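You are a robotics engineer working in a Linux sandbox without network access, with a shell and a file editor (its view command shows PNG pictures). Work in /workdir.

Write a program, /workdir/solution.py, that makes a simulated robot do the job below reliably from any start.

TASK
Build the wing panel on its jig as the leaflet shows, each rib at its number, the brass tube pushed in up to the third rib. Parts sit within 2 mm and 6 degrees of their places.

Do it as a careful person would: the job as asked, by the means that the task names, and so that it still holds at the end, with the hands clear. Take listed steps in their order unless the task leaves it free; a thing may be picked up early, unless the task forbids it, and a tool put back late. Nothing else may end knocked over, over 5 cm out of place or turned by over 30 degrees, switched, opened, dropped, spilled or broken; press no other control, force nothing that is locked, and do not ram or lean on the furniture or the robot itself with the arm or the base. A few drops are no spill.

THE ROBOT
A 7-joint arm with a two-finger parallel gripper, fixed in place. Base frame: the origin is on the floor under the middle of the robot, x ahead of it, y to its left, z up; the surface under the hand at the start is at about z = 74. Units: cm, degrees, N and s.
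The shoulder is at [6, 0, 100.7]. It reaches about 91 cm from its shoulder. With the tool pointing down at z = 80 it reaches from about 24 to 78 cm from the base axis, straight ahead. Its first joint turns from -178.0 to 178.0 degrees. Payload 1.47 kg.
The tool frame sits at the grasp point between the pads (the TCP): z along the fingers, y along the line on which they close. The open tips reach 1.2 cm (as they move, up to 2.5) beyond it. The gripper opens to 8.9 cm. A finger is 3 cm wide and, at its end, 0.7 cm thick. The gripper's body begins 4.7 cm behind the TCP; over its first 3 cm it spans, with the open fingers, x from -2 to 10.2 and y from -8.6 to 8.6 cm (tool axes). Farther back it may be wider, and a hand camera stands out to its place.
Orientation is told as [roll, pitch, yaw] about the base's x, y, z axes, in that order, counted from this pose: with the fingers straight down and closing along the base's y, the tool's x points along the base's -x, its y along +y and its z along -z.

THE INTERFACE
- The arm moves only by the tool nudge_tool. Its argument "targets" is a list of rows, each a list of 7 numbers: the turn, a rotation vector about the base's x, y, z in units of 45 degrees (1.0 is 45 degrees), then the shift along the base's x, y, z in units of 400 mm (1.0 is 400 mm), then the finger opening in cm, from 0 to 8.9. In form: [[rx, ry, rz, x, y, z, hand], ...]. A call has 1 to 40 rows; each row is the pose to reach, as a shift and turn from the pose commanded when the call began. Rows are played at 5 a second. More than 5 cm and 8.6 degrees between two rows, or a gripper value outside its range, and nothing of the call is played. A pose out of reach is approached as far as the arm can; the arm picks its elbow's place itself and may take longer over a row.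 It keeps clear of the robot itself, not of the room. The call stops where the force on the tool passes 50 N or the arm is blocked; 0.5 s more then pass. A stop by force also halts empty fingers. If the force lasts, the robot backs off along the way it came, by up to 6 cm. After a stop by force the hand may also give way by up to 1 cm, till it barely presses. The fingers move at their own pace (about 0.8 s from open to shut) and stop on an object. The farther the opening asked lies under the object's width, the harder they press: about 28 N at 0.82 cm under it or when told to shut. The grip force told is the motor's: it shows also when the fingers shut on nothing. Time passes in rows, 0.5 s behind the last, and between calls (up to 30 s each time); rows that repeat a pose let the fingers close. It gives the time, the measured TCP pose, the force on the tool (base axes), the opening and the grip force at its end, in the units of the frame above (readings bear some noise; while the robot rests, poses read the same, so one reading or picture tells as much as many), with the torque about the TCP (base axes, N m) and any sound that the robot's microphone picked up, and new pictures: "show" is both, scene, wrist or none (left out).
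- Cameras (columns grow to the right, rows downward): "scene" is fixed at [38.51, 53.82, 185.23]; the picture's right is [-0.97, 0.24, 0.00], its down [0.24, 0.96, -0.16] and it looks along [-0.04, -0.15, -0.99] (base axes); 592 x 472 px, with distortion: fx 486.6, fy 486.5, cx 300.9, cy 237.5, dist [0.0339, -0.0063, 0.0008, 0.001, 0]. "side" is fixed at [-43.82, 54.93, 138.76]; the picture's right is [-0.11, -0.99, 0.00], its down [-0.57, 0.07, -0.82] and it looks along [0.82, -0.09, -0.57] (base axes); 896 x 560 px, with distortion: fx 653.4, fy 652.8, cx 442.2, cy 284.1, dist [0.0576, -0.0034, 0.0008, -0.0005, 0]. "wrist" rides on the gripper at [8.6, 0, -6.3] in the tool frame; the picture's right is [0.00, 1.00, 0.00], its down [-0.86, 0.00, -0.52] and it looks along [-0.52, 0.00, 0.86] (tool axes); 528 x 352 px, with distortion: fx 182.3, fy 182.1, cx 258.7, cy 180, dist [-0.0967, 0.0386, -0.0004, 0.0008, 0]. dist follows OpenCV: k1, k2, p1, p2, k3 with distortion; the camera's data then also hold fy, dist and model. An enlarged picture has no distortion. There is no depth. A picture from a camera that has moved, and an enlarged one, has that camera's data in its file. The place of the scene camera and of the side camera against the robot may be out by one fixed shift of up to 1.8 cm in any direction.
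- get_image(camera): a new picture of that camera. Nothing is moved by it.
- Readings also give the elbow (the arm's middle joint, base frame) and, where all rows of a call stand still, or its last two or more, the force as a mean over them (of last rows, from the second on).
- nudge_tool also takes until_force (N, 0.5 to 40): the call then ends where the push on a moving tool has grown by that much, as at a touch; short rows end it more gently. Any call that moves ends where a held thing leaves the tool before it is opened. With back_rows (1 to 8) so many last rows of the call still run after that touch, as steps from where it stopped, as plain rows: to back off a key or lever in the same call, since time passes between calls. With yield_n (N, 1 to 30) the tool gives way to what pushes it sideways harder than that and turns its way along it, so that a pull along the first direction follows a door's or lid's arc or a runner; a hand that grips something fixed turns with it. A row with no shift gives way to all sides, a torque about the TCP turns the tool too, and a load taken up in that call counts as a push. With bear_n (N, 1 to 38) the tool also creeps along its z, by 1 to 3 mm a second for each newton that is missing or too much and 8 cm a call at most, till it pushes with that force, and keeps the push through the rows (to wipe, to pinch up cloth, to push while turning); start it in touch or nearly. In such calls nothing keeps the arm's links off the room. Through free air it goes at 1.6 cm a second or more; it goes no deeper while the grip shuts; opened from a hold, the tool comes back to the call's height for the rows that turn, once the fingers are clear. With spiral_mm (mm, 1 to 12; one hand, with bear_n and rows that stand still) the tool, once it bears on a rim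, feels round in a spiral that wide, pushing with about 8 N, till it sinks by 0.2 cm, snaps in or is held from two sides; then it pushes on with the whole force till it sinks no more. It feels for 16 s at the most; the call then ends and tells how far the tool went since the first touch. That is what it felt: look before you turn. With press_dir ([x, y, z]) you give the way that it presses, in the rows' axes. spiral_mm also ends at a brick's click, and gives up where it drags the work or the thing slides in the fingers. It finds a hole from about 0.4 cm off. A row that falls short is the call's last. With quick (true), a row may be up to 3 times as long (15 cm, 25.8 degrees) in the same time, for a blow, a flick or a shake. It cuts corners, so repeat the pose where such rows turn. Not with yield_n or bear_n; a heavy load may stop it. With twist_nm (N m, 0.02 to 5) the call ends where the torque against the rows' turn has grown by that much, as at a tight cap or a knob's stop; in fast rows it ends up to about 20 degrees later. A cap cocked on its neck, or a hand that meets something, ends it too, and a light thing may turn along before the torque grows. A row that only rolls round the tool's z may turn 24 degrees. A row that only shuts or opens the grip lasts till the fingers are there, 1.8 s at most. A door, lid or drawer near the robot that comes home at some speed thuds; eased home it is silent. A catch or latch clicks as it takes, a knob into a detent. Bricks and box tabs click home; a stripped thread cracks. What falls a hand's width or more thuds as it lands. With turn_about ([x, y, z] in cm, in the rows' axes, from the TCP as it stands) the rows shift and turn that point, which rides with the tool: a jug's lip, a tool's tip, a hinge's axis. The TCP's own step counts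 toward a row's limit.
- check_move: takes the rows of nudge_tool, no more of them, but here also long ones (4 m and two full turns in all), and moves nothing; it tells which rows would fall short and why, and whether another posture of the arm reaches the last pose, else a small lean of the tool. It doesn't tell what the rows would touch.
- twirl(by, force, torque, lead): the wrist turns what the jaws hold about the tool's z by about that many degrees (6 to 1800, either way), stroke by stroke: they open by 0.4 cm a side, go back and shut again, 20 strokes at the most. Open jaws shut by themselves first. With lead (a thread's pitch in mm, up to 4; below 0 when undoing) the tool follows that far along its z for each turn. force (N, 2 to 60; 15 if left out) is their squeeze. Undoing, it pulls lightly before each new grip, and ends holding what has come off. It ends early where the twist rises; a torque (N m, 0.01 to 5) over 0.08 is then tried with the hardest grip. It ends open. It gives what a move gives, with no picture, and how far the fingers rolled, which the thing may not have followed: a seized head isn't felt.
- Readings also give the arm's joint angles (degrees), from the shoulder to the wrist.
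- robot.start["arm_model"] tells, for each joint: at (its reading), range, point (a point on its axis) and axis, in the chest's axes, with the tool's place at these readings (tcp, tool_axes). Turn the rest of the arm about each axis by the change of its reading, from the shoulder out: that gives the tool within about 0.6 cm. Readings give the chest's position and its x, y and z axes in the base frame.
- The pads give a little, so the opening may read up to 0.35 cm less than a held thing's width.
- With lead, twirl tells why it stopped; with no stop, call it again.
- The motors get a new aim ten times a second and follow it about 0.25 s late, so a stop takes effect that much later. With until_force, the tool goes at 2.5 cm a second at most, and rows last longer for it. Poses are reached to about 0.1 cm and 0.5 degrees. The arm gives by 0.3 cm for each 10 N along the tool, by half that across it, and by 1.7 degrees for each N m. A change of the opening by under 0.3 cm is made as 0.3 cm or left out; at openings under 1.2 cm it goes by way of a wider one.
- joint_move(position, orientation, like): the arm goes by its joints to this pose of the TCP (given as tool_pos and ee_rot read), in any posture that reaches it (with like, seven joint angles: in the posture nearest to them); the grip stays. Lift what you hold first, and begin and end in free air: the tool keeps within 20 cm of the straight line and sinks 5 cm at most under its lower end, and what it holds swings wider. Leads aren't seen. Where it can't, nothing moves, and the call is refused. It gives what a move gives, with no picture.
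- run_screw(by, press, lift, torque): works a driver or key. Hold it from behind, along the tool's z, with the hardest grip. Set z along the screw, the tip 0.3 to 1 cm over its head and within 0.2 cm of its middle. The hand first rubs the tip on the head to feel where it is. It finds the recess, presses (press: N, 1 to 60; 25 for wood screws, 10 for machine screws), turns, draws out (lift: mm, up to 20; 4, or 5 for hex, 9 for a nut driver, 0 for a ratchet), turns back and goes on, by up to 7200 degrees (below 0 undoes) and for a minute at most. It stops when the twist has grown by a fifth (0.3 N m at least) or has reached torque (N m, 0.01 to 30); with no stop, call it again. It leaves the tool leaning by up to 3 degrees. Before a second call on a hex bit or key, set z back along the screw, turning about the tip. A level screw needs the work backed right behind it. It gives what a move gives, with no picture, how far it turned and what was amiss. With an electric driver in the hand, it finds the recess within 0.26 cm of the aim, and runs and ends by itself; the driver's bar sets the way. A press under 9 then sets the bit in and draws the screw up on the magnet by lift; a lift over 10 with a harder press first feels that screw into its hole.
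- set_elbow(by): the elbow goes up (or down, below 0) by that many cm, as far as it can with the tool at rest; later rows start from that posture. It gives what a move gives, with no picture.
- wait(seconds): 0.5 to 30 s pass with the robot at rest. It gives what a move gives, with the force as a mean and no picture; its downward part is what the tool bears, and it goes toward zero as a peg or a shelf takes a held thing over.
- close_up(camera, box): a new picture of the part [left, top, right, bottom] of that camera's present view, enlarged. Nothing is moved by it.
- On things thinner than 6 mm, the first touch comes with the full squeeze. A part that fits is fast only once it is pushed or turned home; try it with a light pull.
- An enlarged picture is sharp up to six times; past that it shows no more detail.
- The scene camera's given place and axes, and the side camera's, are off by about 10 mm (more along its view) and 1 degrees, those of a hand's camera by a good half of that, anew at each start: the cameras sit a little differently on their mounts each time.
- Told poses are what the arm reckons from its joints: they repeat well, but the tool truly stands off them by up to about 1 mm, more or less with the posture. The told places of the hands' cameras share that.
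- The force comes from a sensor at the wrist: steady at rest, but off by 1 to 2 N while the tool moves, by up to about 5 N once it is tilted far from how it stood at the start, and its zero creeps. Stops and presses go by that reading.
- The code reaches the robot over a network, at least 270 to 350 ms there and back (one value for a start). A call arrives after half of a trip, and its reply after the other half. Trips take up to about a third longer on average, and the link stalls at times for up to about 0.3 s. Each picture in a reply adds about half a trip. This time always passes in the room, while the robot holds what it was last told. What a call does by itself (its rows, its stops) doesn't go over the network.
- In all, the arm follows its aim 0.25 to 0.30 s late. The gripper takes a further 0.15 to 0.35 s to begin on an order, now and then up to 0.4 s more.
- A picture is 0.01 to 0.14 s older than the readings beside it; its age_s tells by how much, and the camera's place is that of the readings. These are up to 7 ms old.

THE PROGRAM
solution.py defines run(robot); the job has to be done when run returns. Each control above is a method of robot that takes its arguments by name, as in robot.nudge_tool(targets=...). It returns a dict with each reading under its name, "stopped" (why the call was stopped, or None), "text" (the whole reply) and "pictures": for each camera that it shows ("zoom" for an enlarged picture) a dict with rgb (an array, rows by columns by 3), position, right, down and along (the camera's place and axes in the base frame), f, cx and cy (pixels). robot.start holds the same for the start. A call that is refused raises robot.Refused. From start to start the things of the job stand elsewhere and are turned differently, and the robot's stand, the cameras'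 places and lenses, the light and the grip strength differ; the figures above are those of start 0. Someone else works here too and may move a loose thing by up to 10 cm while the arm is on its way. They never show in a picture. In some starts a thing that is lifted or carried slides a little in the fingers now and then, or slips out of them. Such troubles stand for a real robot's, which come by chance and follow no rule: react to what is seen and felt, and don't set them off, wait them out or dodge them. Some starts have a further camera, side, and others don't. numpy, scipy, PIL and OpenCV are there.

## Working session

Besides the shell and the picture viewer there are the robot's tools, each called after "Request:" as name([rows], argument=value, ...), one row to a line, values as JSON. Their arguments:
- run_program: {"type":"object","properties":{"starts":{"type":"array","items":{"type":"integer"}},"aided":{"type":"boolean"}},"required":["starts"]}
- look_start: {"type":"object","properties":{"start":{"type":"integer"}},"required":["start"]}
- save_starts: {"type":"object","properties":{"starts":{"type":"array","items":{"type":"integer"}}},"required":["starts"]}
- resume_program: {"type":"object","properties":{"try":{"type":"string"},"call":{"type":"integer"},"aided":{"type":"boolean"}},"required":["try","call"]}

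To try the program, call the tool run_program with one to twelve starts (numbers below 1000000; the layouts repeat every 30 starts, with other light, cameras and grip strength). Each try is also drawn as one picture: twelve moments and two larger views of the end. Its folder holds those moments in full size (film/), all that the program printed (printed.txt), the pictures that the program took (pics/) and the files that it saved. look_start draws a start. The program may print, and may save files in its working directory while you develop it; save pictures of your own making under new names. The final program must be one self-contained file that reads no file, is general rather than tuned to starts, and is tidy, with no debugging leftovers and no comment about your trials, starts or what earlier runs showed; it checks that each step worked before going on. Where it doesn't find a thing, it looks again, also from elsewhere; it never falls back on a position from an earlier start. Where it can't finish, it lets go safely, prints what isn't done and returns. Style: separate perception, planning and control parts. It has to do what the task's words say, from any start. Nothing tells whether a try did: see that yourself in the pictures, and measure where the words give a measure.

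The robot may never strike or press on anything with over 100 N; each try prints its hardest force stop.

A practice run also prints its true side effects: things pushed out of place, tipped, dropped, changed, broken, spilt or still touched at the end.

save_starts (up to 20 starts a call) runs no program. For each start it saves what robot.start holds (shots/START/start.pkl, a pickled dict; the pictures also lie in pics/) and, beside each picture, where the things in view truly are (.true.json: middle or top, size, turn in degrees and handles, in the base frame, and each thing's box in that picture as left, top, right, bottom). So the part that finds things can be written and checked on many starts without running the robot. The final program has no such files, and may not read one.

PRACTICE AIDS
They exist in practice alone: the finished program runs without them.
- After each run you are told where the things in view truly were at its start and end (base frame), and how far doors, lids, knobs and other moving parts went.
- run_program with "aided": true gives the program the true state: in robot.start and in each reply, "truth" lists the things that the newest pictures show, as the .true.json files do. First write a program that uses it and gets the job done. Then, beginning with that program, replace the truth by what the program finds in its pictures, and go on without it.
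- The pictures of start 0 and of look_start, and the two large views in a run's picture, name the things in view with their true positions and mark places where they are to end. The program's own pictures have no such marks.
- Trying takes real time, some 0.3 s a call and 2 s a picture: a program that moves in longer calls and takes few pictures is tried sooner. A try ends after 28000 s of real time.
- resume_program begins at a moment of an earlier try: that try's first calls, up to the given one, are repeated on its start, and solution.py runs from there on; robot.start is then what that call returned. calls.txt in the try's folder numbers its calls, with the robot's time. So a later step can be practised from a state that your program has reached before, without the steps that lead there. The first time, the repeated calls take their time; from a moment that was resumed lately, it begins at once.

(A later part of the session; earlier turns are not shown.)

Request:
run_program(starts=[30,31,32,33,34,35], aided=true)

```text
start 30: the program ran to its end; ended at 3279 s after 1660 calls; force stops 0; side effects: none; picture: runs/020_start30/film.png
truly, at the start (base frame, cm): panel rib middle [62.7, 27.8, 77.3], turned -45.0 degrees; panel rib middle [19.0, 70.9, 77.3], turned -45.0 degrees; panel rib middle [11.4, 78.0, 77.3], turned -45.0 degrees; panel rib middle [69.2, 19.6, 77.3], turned -45.0 degrees; panel rib middle [21.9, 66.4, 77.3], turned -45.0 degrees; panel rib middle [65.0, 22.8, 77.3], turned -45.0 degrees; panel rib middle [14.0, 73.3, 77.3], turned -45.0 degrees; panel rib middle [57.1, 29.6, 77.3], turned -45.0 degrees; spruce spar middle [26.0, 34.5, 77.0], turned -45.0 degrees; spruce spar middle [28.2, 36.7, 77.0], turned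 -45.0 degrees; carbon stringer middle [30.4, 38.9, 76.9], turned -45.0 degrees; carbon stringer middle [32.6, 41.1, 76.9], turned -45.0 degrees; servo mount middle [40.7, 24.8, 76.0], turned 153.0 degrees; aileron servo middle [69.7, 8.3, 74.6], turned -123.0 degrees; joiner tube middle [6.4, 60.1, 76.9], turned -45.0 degrees; wing board middle [36.8, 45.3, 75.5], turned -45.0 degrees
truly, at the end (base frame, cm): panel rib middle [30.7, 61.6, 79.3], turned -45.0 degrees; panel rib middle [33.6, 58.1, 79.3], turned -45.0 degrees; panel rib middle [36.5, 54.6, 79.3], turned -45.0 degrees; panel rib middle [39.5, 51.2, 79.3], turned -45.0 degrees; panel rib middle [42.4, 47.7, 79.3], turned -45.0 degrees; panel rib middle [45.3, 44.3, 79.3], turned -45.0 degrees; panel rib middle [48.2, 40.8, 79.3], turned -45.0 degrees; panel rib middle [51.1, 37.4, 79.3], turned -45.0 degrees; spruce spar middle [39.1, 47.6, 80.2], turned -45.0 degrees; spruce spar middle [39.1, 47.6, 78.4], turned -45.0 degrees; carbon stringer middle [36.9, 45.3, 79.8], turned -45.0 degrees; carbon stringer middle [42.0, 50.6, 79.3], turned -45.0 degrees; servo mount middle [40.5, 49.1, 79.0], turned -45.0 degrees; aileron servo middle [40.5, 49.1, 79.6], turned -45.0 degrees; joiner tube middle [6.3, 60.1, 76.9], turned 135.0 degrees; wing jig middle [41.3, 49.9, 77.1], turned -45.0 degrees
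GAVE UP joiner tube
undone: ['joiner tube']

start 31: the program ran to its end; ended at 2367 s after 1125 calls; force stops 0; side effects: none; picture: runs/020_start31/film.png
truly, at the start (base frame, cm): panel rib middle [66.2, 24.2, 77.3], turned -45.0 degrees; panel rib middle [22.5, 67.4, 77.3], turned -45.0 degrees; panel rib middle [14.9, 74.5, 77.3], turned -45.0 degrees; panel rib middle [72.8, 16.1, 77.3], turned -45.0 degrees; panel rib middle [25.4, 62.9, 77.3], turned -45.0 degrees; panel rib middle [68.6, 19.2, 77.3], turned -45.0 degrees; panel rib middle [17.5, 69.7, 77.3], turned -45.0 degrees; panel rib middle [60.7, 26.1, 77.3], turned -45.0 degrees; spruce spar middle [29.6, 31.0, 77.0], turned -45.0 degrees; spruce spar middle [31.7, 33.2, 77.0], turned -45.0 degrees; carbon stringer middle [33.9, 35.4, 76.9], turned -45.0 degrees; carbon stringer middle [36.1, 37.6, 76.9], turned -45.0 degrees; servo mount middle [46.8, 25.3, 76.0], turned -45.0 degrees; aileron servo middle [71.1, 5.6, 75.4], turned -140.0 degrees; joiner tube middle [9.9, 56.6, 76.9], turned -45.0 degrees
truly, at the end (base frame, cm): panel rib middle [34.2, 58.0, 79.3], turned -45.0 degrees; panel rib middle [37.1, 54.5, 79.3], turned -45.0 degrees; panel rib middle [40.1, 51.1, 79.3], turned -45.0 degrees; panel rib middle [43.0, 47.6, 79.3], turned -45.0 degrees; panel rib middle [45.9, 44.2, 79.3], turned -45.0 degrees; panel rib middle [48.8, 40.7, 79.3], turned -45.0 degrees; panel rib middle [51.7, 37.3, 79.3], turned -45.0 degrees; panel rib middle [54.7, 33.9, 79.3], turned -45.0 degrees; spruce spar middle [42.6, 44.0, 80.2], turned -45.0 degrees; spruce spar middle [42.7, 44.0, 78.4], turned -45.0 degrees; carbon stringer middle [40.4, 41.8, 79.8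], turned -45.0 degrees; carbon stringer middle [45.6, 47.0, 79.3], turned -45.0 degrees; servo mount middle [44.1, 45.5, 79.0], turned -45.0 degrees; aileron servo middle [50.5, 39.2, 77.7], turned -40.0 degrees; joiner tube middle [32.4, 52.0, 79.1], turned -45.0 degrees; wing jig middle [44.9, 46.3, 77.1], turned -45.0 degrees
GAVE UP servo
undone: ['servo']

start 32: the program ran to its end; ended at 2084 s after 1014 calls; force stops 0; side effects: none; picture: runs/020_start32/film.png
truly, at the start (base frame, cm): panel rib middle [66.2, 24.2, 77.3], turned -45.0 degrees; panel rib middle [22.5, 67.4, 77.3], turned -45.0 degrees; panel rib middle [14.9, 74.5, 77.3], turned -45.0 degrees; panel rib middle [72.8, 16.1, 77.3], turned -45.0 degrees; panel rib middle [25.4, 62.9, 77.3], turned -45.0 degrees; panel rib middle [68.6, 19.2, 77.3], turned -45.0 degrees; panel rib middle [17.5, 69.7, 77.3], turned -45.0 degrees; panel rib middle [60.7, 26.1, 77.3], turned -45.0 degrees; spruce spar middle [29.6, 31.0, 77.0], turned -45.0 degrees; spruce spar middle [31.7, 33.2, 77.0], turned -45.0 degrees; carbon stringer middle [33.9, 35.4, 76.9], turned -45.0 degrees; carbon stringer middle [36.1, 37.6, 76.9], turned -45.0 degrees; servo mount middle [82.0, 15.0, 74.5], turned -172.0 degrees; aileron servo middle [71.5, 6.9, 74.6], turned 28.0 degrees; joiner tube middle [9.9, 56.6, 76.9], turned -45.0 degrees; wing board middle [40.3, 41.7, 75.5], turned -45.0 degrees
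truly, at the end (base frame, cm): panel rib middle [34.3, 58.0, 79.3], turned -45.0 degrees; panel rib middle [37.2, 54.5, 79.3], turned -45.0 degrees; panel rib middle [40.1, 51.1, 79.3], turned -45.0 degrees; panel rib middle [43.1, 47.7, 79.3], turned -45.0 degrees; panel rib middle [46.0, 44.2, 79.3], turned -45.0 degrees; panel rib middle [48.9, 40.7, 79.3], turned -45.0 degrees; panel rib middle [51.8, 37.3, 79.3], turned -45.0 degrees; panel rib middle [58.4, 29.6, 75.6], turned -82.0 degrees; spruce spar middle [29.6, 31.0, 77.0], turned -45.0 degrees; spruce spar middle [42.6, 44.1, 78.4], turned -45.0 degrees; carbon stringer middle [33.9, 35.4, 76.9], turned -45.0 degrees; carbon stringer middle [36.1, 37.6, 76.9], turned -45.0 degrees; servo mount middle [44.2, 45.6, 79.0], turned 135.0 degrees; aileron servo middle [56.6, 11.3, 76.1], turned 46.0 degrees; joiner tube middle [9.9, 56.6, 76.9], turned -45.0 degrees; wing jig middle [44.9, 46.3, 77.1], turned -45.0 degrees
GAVE UP rib W8
GAVE UP servo
undone: ['rib W8', 'servo', 'rear stringer', 'front stringer']

start 33: the program ran to its end; ended at 1991 s after 966 calls; force stops 0; side effects: none; picture: runs/020_start33/film.png
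truly, at the start (base frame, cm): panel rib middle [59.1, 24.2, 77.3], turned -45.0 degrees; panel rib middle [15.5, 67.4, 77.3], turned -45.0 degrees; panel rib middle [7.8, 74.5, 77.3], turned -45.0 degrees; panel rib middle [65.7, 16.1, 77.3], turned -45.0 degrees; panel rib middle [18.3, 62.9, 77.3], turned -45.0 degrees; panel rib middle [61.5, 19.2, 77.3], turned -45.0 degrees; panel rib middle [10.5, 69.7, 77.3], turned -45.0 degrees; panel rib middle [53.6, 26.0, 77.3], turned -45.0 degrees; spruce spar middle [22.5, 31.0, 77.0], turned -45.0 degrees; spruce spar middle [24.7, 33.2, 77.0], turned -45.0 degrees; carbon stringer middle [26.9, 35.4, 76.9], turned -45.0 degrees; carbon stringer middle [29.1, 37.6, 76.9], turned -45.0 degrees; servo mount middle [66.4, 27.9, 76.0], turned 46.0 degrees; aileron servo middle [54.2, 6.2, 76.9], turned -70.0 degrees; joiner tube middle [2.8, 56.6, 76.9], turned -45.0 degrees; wing board middle [33.2, 41.7, 75.5], turned -45.0 degrees
truly, at the end (base frame, cm): panel rib middle [27.1, 58.0, 79.3], turned -45.0 degrees; panel rib middle [30.0, 54.5, 79.3], turned -45.0 degrees; panel rib middle [32.9, 51.1, 79.3], turned -45.0 degrees; panel rib middle [34.8, 47.2, 79.8], turned -48.0 degrees; panel rib middle [35.0, 49.6, 78.3], turned 45.0 degrees; panel rib middle [41.7, 40.8, 79.3], turned -45.0 degrees; panel rib middle [44.6, 37.3, 79.3], turned -45.0 degrees; panel rib middle [47.6, 33.9, 79.3], turned -45.0 degrees; spruce spar middle [22.5, 31.0, 77.0], turned -45.0 degrees; spruce spar middle [35.5, 44.1, 78.4], turned -45.0 degrees; carbon stringer middle [26.9, 35.4, 76.9], turned -45.0 degrees; carbon stringer middle [29.1, 37.6, 76.9], turned -45.0 degrees; servo mount middle [37.2, 45.4, 77.6], turned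 135.0 degrees; aileron servo middle [54.2, 6.2, 76.9], turned -70.0 degrees; joiner tube middle [2.8, 56.6, 76.9], turned -45.0 degrees; wing jig middle [37.7, 46.3, 77.1], turned -45.0 degrees
GAVE UP rib W5
GAVE UP servo mount
undone: ['rib W5', 'servo mount', 'servo', 'rear stringer']

start 34: the program ran to its end; ended at 2229 s after 1191 calls; force stops 0; side effects: none; picture: runs/020_start34/film.png
truly, at the start (base frame, cm): panel rib middle [48.5, 27.8, 77.3], turned -45.0 degrees; panel rib middle [4.8, 70.9, 77.3], turned -45.0 degrees; panel rib middle [-2.8, 78.0, 77.3], turned -45.0 degrees; panel rib middle [55.1, 19.6, 77.3], turned -45.0 degrees; panel rib middle [7.7, 66.4, 77.3], turned -45.0 degrees; panel rib middle [50.9, 22.8, 77.3], turned -45.0 degrees; panel rib middle [-0.2, 73.3, 77.3], turned -45.0 degrees; panel rib middle [43.0, 29.6, 77.3], turned -45.0 degrees; spruce spar middle [11.9, 34.5, 77.0], turned -45.0 degrees; spruce spar middle [14.1, 36.7, 77.0], turned -45.0 degrees; carbon stringer middle [16.3, 38.9, 76.9], turned -45.0 degrees; carbon stringer middle [18.4, 41.1, 76.9], turned -45.0 degrees; servo mount middle [49.4, 11.2, 76.0], turned 131.0 degrees; aileron servo middle [38.3, 16.0, 76.9], turned 150.0 degrees; joiner tube middle [-7.8, 60.1, 76.9], turned -45.0 degrees; wing board middle [22.6, 45.3, 75.5], turned -45.0 degrees
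truly, at the end (base frame, cm): panel rib middle [16.7, 61.6, 79.3], turned -45.0 degrees; panel rib middle [19.6, 58.1, 79.3], turned -45.0 degrees; panel rib middle [22.5, 54.7, 79.3], turned -45.0 degrees; panel rib middle [25.4, 51.3, 79.3], turned -45.0 degrees; panel rib middle [28.4, 47.8, 79.3], turned -45.0 degrees; panel rib middle [31.3, 44.3, 79.3], turned -45.0 degrees; panel rib middle [34.2, 40.9, 79.3], turned -45.0 degrees; panel rib middle [37.1, 37.5, 79.3], turned -45.0 degrees; spruce spar middle [25.1, 47.6, 80.2], turned -45.0 degrees; spruce spar middle [25.0, 47.6, 78.4], turned -45.0 degrees; carbon stringer middle [22.8, 45.5, 79.8], turned -45.0 degrees; carbon stringer middle [28.1, 50.5, 79.3], turned -45.0 degrees; servo mount middle [26.6, 49.1, 79.0], turned 135.0 degrees; aileron servo middle [26.6, 49.1, 79.6], turned -45.0 degrees; joiner tube middle [14.7, 55.7, 79.1], turned -45.0 degrees; wing jig middle [27.2, 49.9, 77.1], turned -45.0 degrees
undone: []

start 35: the program ran to its end; ended at 2672 s after 1287 calls; force stops 0; side effects: none; picture: runs/020_start35/film.png
truly, at the start (base frame, cm): panel rib middle [48.5, 27.8, 77.3], turned -45.0 degrees; panel rib middle [4.9, 70.9, 77.3], turned -45.0 degrees; panel rib middle [-2.8, 78.0, 77.3], turned -45.0 degrees; panel rib middle [55.1, 19.6, 77.3], turned -45.0 degrees; panel rib middle [7.7, 66.4, 77.3], turned -45.0 degrees; panel rib middle [50.9, 22.8, 77.3], turned -45.0 degrees; panel rib middle [-0.1, 73.3, 77.3], turned -45.0 degrees; panel rib middle [43.0, 29.6, 77.3], turned -45.0 degrees; spruce spar middle [11.9, 34.5, 77.0], turned -45.0 degrees; spruce spar middle [14.1, 36.7, 77.0], turned -45.0 degrees; carbon stringer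 middle [16.3, 38.9, 76.9], turned -45.0 degrees; carbon stringer middle [18.5, 41.1, 76.9], turned -45.0 degrees; servo mount middle [42.9, 15.3, 76.0], turned -5.0 degrees; aileron servo middle [51.3, 10.4, 76.9], turned -9.0 degrees; joiner tube middle [-7.8, 60.1, 76.9], turned -45.0 degrees; wing jig middle [27.2, 49.9, 77.1], turned -45.0 degrees
truly, at the end (base frame, cm): panel rib middle [16.7, 61.6, 79.3], turned -45.0 degrees; panel rib middle [19.6, 58.1, 79.3], turned -45.0 degrees; panel rib middle [22.5, 54.7, 79.3], turned -45.0 degrees; panel rib middle [25.4, 51.3, 79.3], turned -45.0 degrees; panel rib middle [28.3, 47.8, 79.3], turned -45.0 degrees; panel rib middle [31.3, 44.3, 79.3], turned -45.0 degrees; panel rib middle [34.1, 40.9, 79.3], turned -45.0 degrees; panel rib middle [37.1, 37.4, 79.3], turned -45.0 degrees; spruce spar middle [25.0, 47.7, 80.2], turned -45.0 degrees; spruce spar middle [25.0, 47.6, 78.4], turned -45.0 degrees; carbon stringer middle [22.8, 45.5, 79.8], turned -45.0 degrees; carbon stringer middle [28.0, 50.6, 79.3], turned -45.0 degrees; servo mount middle [26.5, 49.2, 79.0], turned -45.0 degrees; aileron servo middle [26.5, 49.3, 80.2], turned -45.0 degrees; joiner tube middle [14.7, 55.8, 79.1], turned -45.0 degrees; wing jig middle [27.2, 49.9, 77.1], turned -45.0 degrees
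GAVE UP servo
undone: ['servo']
```

```bash
cd /workdir; ls; ls runs | tail -20; wc -l src/*
```

```text
build.sh
dev
pics
runs
shots
solution.py
src
start0
tr.py
v
014_start6
014_start8
014_start9
015_start0
015_start3
016_start3
017_start3
018_start3
019_start30
019_start31
019_start32
019_start33
019_start34
019_start35
020_start30
020_start31
020_start32
020_start33
020_start34
020_start35
    32 src/00_head.py
   218 src/10_geometry.py
   188 src/20_kit.py
   238 src/30_track.py
   327 src/35_find.py
   475 src/50_plan.py
   208 src/60_control.py
   169 src/70_scout.py
   297 src/80_job.py
  2152 total
```

```bash
cd /workdir; cat src/80_job.py
```

```text
# ======================================================================================
# Handling
# ======================================================================================

# From how far a part is brought slowly to its seat.
RUN_UP = {"rib": 1.2, "mount": 2.2, "servo": 1.9, "spar": 1.3, "stringer": 1.3}
MOST_PROBES = 18
BUTT = np.array([JIG.least[0], 4.6, 1.2])       # the spot on the jig's side that is touched to gauge x


class Fitter:
    """Picks parts up and sets them down."""

    def __init__(self, pilot, parts):
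        self.pilot, self.parts = pilot, parts
        self.arm, self.planner = pilot.arm, pilot.planner
        self.biases = {}            # for each kind of part, where its seat was felt, against where it was seen
        self.regrips = 0            # how often the tube was put back for not being in line

    # ---------------------------------------------------------------- taking hold

    def sight_closely(self, part):
        """Measures a part from right over it."""
        level = np.abs(part.pose[2, :3]) < 0.7
        spread = np.r_[np.where(level, 0.15, 0.04), (2, 2, 2) if part.kind in SMALL else (0.2, 0.2, 0.3)]
        if part.kind == "rib":
            spread[1] = 0.05
        fit = fit_part(self.pilot.near_views(part, part.pose), part, part.pose, spread, surroundings(self.parts, part))
        if fit.match < 0.35 or displacement(part, fit.pose, part.pose) > 0.7:
            part.trace, part.pose = part.pose, None
            raise Trouble("it is no longer where it was")
        part.trace = part.pose = fit.pose

    def reach_for(self, move):
        """Brings the fingers down to the part."""
        arm, part = self.arm, move.part
        self.pilot.travel(move.grasp.tool(part.pose))
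        if move.action != "straighten":
            self.sight_closely(part)
        tool = move.grasp.tool(part.pose)
        arm.set_fingers(move.opening)
        arm.follow([raised(drawn_back(tool, 3.2), max(0.0, arm.aim[2, 3] - tool[2, 3] - 3.2))], 2.0, rest=0)
        arm.settle(drawn_back(tool, 3.2))
        feeling = move.grasp.shallow or move.action == "drag"
        if arm.follow([drawn_back(tool, 0.5 * feeling)], 0.35, guard=4) and feeling:
            arm.follow([drawn_back(tool, -0.6)], 0.1, guard=3)
        if arm.tool[2, 3] > tool[2, 3] + 0.3:
            arm.follow([drawn_back(arm.aim, 3.2)], 1.0)
            part.pose = None
            raise Trouble("the fingers met something")

    def grip(self, move):
        arm, pilot, part, grasp = self.arm, self.pilot, move.part, move.grasp
        if grasp.shallow:
            arm.follow([drawn_back(arm.aim, 0.06)], 0.1)
        arm.set_fingers(max(0.0, grasp.width - 1.5))
        if abs(arm.width - grasp.width) > 0.15 + 0.2 * grasp.width:
            arm.set_fingers(move.opening)
            arm.follow([drawn_back(arm.aim, 3.2)], 1.0)
            part.pose = None
            raise Trouble("the fingers missed it")
        pilot.held, pilot.hold = part, squared(inverse(arm.tool) @ grasp.gripped(part.pose), inverse(grasp.grip))
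        part.pose, part.visited = None, (*part.visited, part.pose)

    def let_go(self):
        pilot, part = self.pilot, self.pilot.held
        opening, _ = self.planner.widest_opening(part, raised(self.arm.tool, 0.3), self.arm.width, (1.0, 0.7, 0.45))
        part.trace = part.pose = nearest_twin(part, self.arm.tool @ pilot.hold)
        pilot.held = None
        self.arm.set_fingers(opening)

    # ---------------------------------------------------------------- setting down

    def feel(self, goal, run_up, guard):
        """Goes down to the goal and on, till it touches. Returns how far the tool fell short of the goal,
        and the sideways push on it."""
        arm = self.arm
        if arm.width < arm.opening + 0.12:
            raise Slip("the fingers are empty")
        arm.settle(raised(goal, run_up))
        before = arm.force
        arm.follow([raised(goal, -1)], 0.15, guard=guard)
        return arm.tool[2, 3] - goal[2, 3], (arm.force - before)[:2]

    def feel_into(self, place, run_up, guard, first, span):
        """Lowers the held part to the place, trying beside it where it doesn't go in. Returns
        how far beside it the place was found, or None."""
        felt = []
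        while len(felt) < MOST_PROBES and (probe := next_probe(felt, first, span)) is not None:
            goal = shift(*probe) @ place @ inverse(self.pilot.hold)
            short, push = self.feel(goal, run_up, guard)
            if short < 0.33:
                return probe + 0.03 * np.clip(push, -2, 2)
            felt.append((probe, short, push))
            self.arm.follow([raised(goal, run_up)], 0.6, rest=0)
        return None

    def seat(self, target):
        pilot, part = self.pilot, self.pilot.held
        pilot.travel(raised(target, RUN_UP[part.kind]) @ inverse(pilot.hold))
        span = (0 if is_free_to_slide(part) else 4, 4)
        bias = self.biases.get(part.kind, np.zeros(2)) * np.sign(span)
        found = self.feel_into(pilot.jig_offset() @ target, RUN_UP[part.kind], 6, bias, span)
        if found is None:
            raise Trouble("it did not go in")
        self.biases[part.kind] = np.clip((bias + found) / 2, -0.1, 0.1)
        self.let_go()

    def lay(self, target):
        goal = target @ inverse(self.pilot.hold)
        self.pilot.travel(raised(goal, 1.5))
        if self.feel_into(target, 1.5, 4, np.zeros(2), (2, 0)) is None:
            self.feel(goal, 1.5, 4)
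        self.let_go()

    def unload(self):
        """Lays down what is in the fingers: on a proper rest if it can, else on the open mat."""
        pilot, part, arm = self.pilot, self.pilot.held, self.arm
        frame = arm.tool @ pilot.hold
        if part.kind == "tube" and carry(frame, part.shape.most)[0] > station(0) - 1 and displacement(part, frame, part.seat) < 10:
            arm.follow([shift(x=station(0) - 1 - carry(frame, part.shape.most)[0]) @ arm.aim], 0.5)
        self.lay(self.planner.way_out(part, frame, pilot.hold, arm.width))

    # ---------------------------------------------------------------- the tube

    def butt(self, tool):
        """Touches the jig's side with the tube's tip, or with the shut fingers. Returns how much sooner
        than at that pose of the tool it is met."""
        arm, before = self.arm, shift(x=-0.7) @ tool
        self.pilot.travel(before)
        if not self.pilot.held:
            arm.set_fingers(0)
        if not arm.follow([before], 0.4, guard=4):
            raise Trouble("the fingers met something")
        arm.follow([shift(x=0.5) @ tool], 0.06, guard=3)
        short = tool[0, 3] - arm.tool[0, 3]
        arm.follow([shift(x=-0.7) @ arm.aim], 0.3, rest=0)
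        if abs(short) > 0.42:
            raise Trouble("the jig's side was not where it should be")
        return short

    def thread(self, target):
        """Feeds the tube through W1 and W2 by sight. If it rubs, the ribs tilt and drag the rods along."""
        pilot, arm, tube, rib = self.pilot, self.arm, self.pilot.held, self.parts[1]
        half = tube.shape.most[0]
        pilot.hold = pilot.hold @ shift(x=self.butt(shift(*BUTT) @ shift(x=-half) @ inverse(pilot.hold)))
        tip, hole = carry(pilot.hold, (half, 0, 0)), carry(rib.seat, (0, *TUBE_HOLE))
        for x in (BUTT[0] - 0.7, hole[0] - 2.5):
            arm.follow([shift(x - half, *hole[1:]) @ inverse(pilot.hold)], 0.6)
        for distance in (1.1, 0.8, 0.5):
            arm.steer(tip, hole - (distance, 0, 0), 3)
            view = pilot.eye.close(hole, 0.5)
            offset = hole_offset(view, rib, tube, view.tool @ pilot.hold)
            if (offset is None or np.abs(offset[1:]).max() > 0.3) and self.regrips < 2:
                self.regrips += 1
                raise Trouble("it is not in line with the hole")
            if offset is not None:
                change = (carry(arm.tool, tip) + offset - hole) * (0, 1, 1)
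                hole += change
                arm.follow([shift(*change) @ arm.aim], rest=0)
        if not arm.steer(tip, (target[0, 3] + half, *hole[1:]), 3):
            raise Trouble("it did not go through the holes")
        self.let_go()

    def push_home(self, tube):
        """Pushes the tube's end with the shut fingers, by measure: a push up to a stop would tilt W3."""
        def pushing(spot):
            return pinch(spot - np.array([FINGER_WIDTH / 2, 0, 0.5]), hand(180), 0).grip

        arm = self.arm
        short = self.butt(pushing(BUTT))
        goal = shift(x=-short - 0.04) @ pushing(landmarks(tube, tube.seat)[0])
        behind = shift(x=tube.pose[0, 3] - tube.seat[0, 3] - 0.7) @ goal
        arm.follow([shift(x=min(0.0, behind[0, 3] - arm.aim[0, 3])) @ arm.aim, behind], 0.5)
        arm.steer((0, 0, 0), goal[:3, 3], 3)
        arm.follow([shift(x=-1) @ arm.aim], 0.5)

    # ---------------------------------------------------------------- whole moves

    def drag(self, move):
        arm, part = self.arm, move.part
        way = shift(*(landmarks(part, move.target) - landmarks(part, part.pose))[1, :2])
        arm.follow([raised(arm.aim, -0.2)], 0.1)
        arm.follow([way @ arm.aim], 0.4, guard=12)
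        arm.follow([raised(arm.aim, 1.5)], 0.5, rest=0)
        part.trace = move.target

    def carry_out(self, move):
        self.reach_for(move)
        if move.action == "drag":
            return self.drag(move)
        self.grip(move)
        if move.action == "straighten":
            self.arm.follow([raised(self.arm.aim, -0.5)], 0.1, guard=4)
            return self.let_go()
        self.arm.follow([raised(self.arm.aim, 1.2)], 0.4, rest=0)
        return {"seat": self.seat, "thread": self.thread, "lay": self.lay}[move.action](move.target)


# ======================================================================================
# The job
# ======================================================================================

STEPS_PER_PART = 25


class Job:
    def __init__(self, robot):
        self.parts = make_parts()
        self.pilot = Pilot(robot, self.parts)
        self.scout = Scout(robot, self.pilot, self.parts)
        self.fitter = Fitter(self.pilot, self.parts)
        self.steps, self.failures = Counter(), Counter()
        self.shaken = False         # whether something may have upset what is already seated

    def next_move(self, part):
        """The best move that the arm can make; after failures, a later one."""
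        skipped = self.failures[part] % 6
        moves = filter(self.pilot.can_do, itertools.islice(self.pilot.planner.moves(part), 40))
        moves = list(itertools.islice(moves, skipped + 1))
        if not moves:
            part.trace, part.pose = part.pose, None
            raise Trouble("no way was found to take hold of it")
        return moves[skipped % len(moves)]

    def advance(self, part):
        """Takes one step toward seating the part, and looks at what came of it."""
        self.pilot.unwind()
        for lost in self.parts:
            if lost.pose is None and (lost is part or lost.trace is not None):
                self.scout.find(lost)
        if self.shaken:
            self.scout.review()
            self.shaken = False
        elif is_threaded(part):
            self.fitter.push_home(part)
            self.scout.inspect([part])
        else:
            move = self.next_move(part)
            self.fitter.carry_out(move)
            if move.action in ("lay", "drag"):
                self.scout.find(move.part)
            elif move.action != "thread":
                self.scout.inspect([part])
            self.shaken = move.action in ("straighten", "thread") or part is self.scout.of_kind("rib")[-1]

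    def recover(self, part, trouble):
        """Empties the hand after a trouble, and forgets the poses that are now in doubt."""
        pilot, held = self.pilot, self.pilot.held
        print(f"{part.name}: {trouble}")
        self.failures[part] += not isinstance(trouble, Slip)
        if held:
            try:
                if not isinstance(trouble, Slip):
                    self.fitter.unload()
            except Slip:
                pass
            frame = pilot.arm.tool @ pilot.hold
            if pilot.held:
                held.trace = laid(held, pose(axes=frame[:3, :3]), *landmarks(held, frame)[1, :2])
            pilot.held, held.pose, self.shaken = None, None, True
        elif self.failures[part] % 3 == 0:
            for other in pilot.planner.unplaced(part):
                if other.kind in SMALL:
                    other.trace, other.pose = other.pose, None

    def build(self):
        self.scout.sight_jig()
        self.scout.calibrate()
        self.scout.survey()
        while part := next((part for part in self.parts if not part.done), None):
            self.steps[part] += 1
            if self.steps[part] > STEPS_PER_PART:
                raise Trouble(f"the {part.name} could not be fitted")
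            try:
                self.advance(part)
            except Trouble as trouble:
                self.recover(part, trouble)
            if all(part.done for part in self.parts):
                self.scout.review()

    def withdraw(self):
        if self.pilot.held:
            self.fitter.unload()
        if self.pilot.planner.shoulder is not None:
            self.pilot.travel(self.pilot.planner.clear_pose())


def run(robot):
    job = Job(robot)
    for step in (job.build, job.withdraw):
        try:
            step()
        except Trouble as trouble:
            print(f"Stopped: {trouble}.")
    undone = [part.name for part in job.parts if not part.done]
    print("Not in place: " + ", ".join(undone) if undone else "The wing panel is built.")
```

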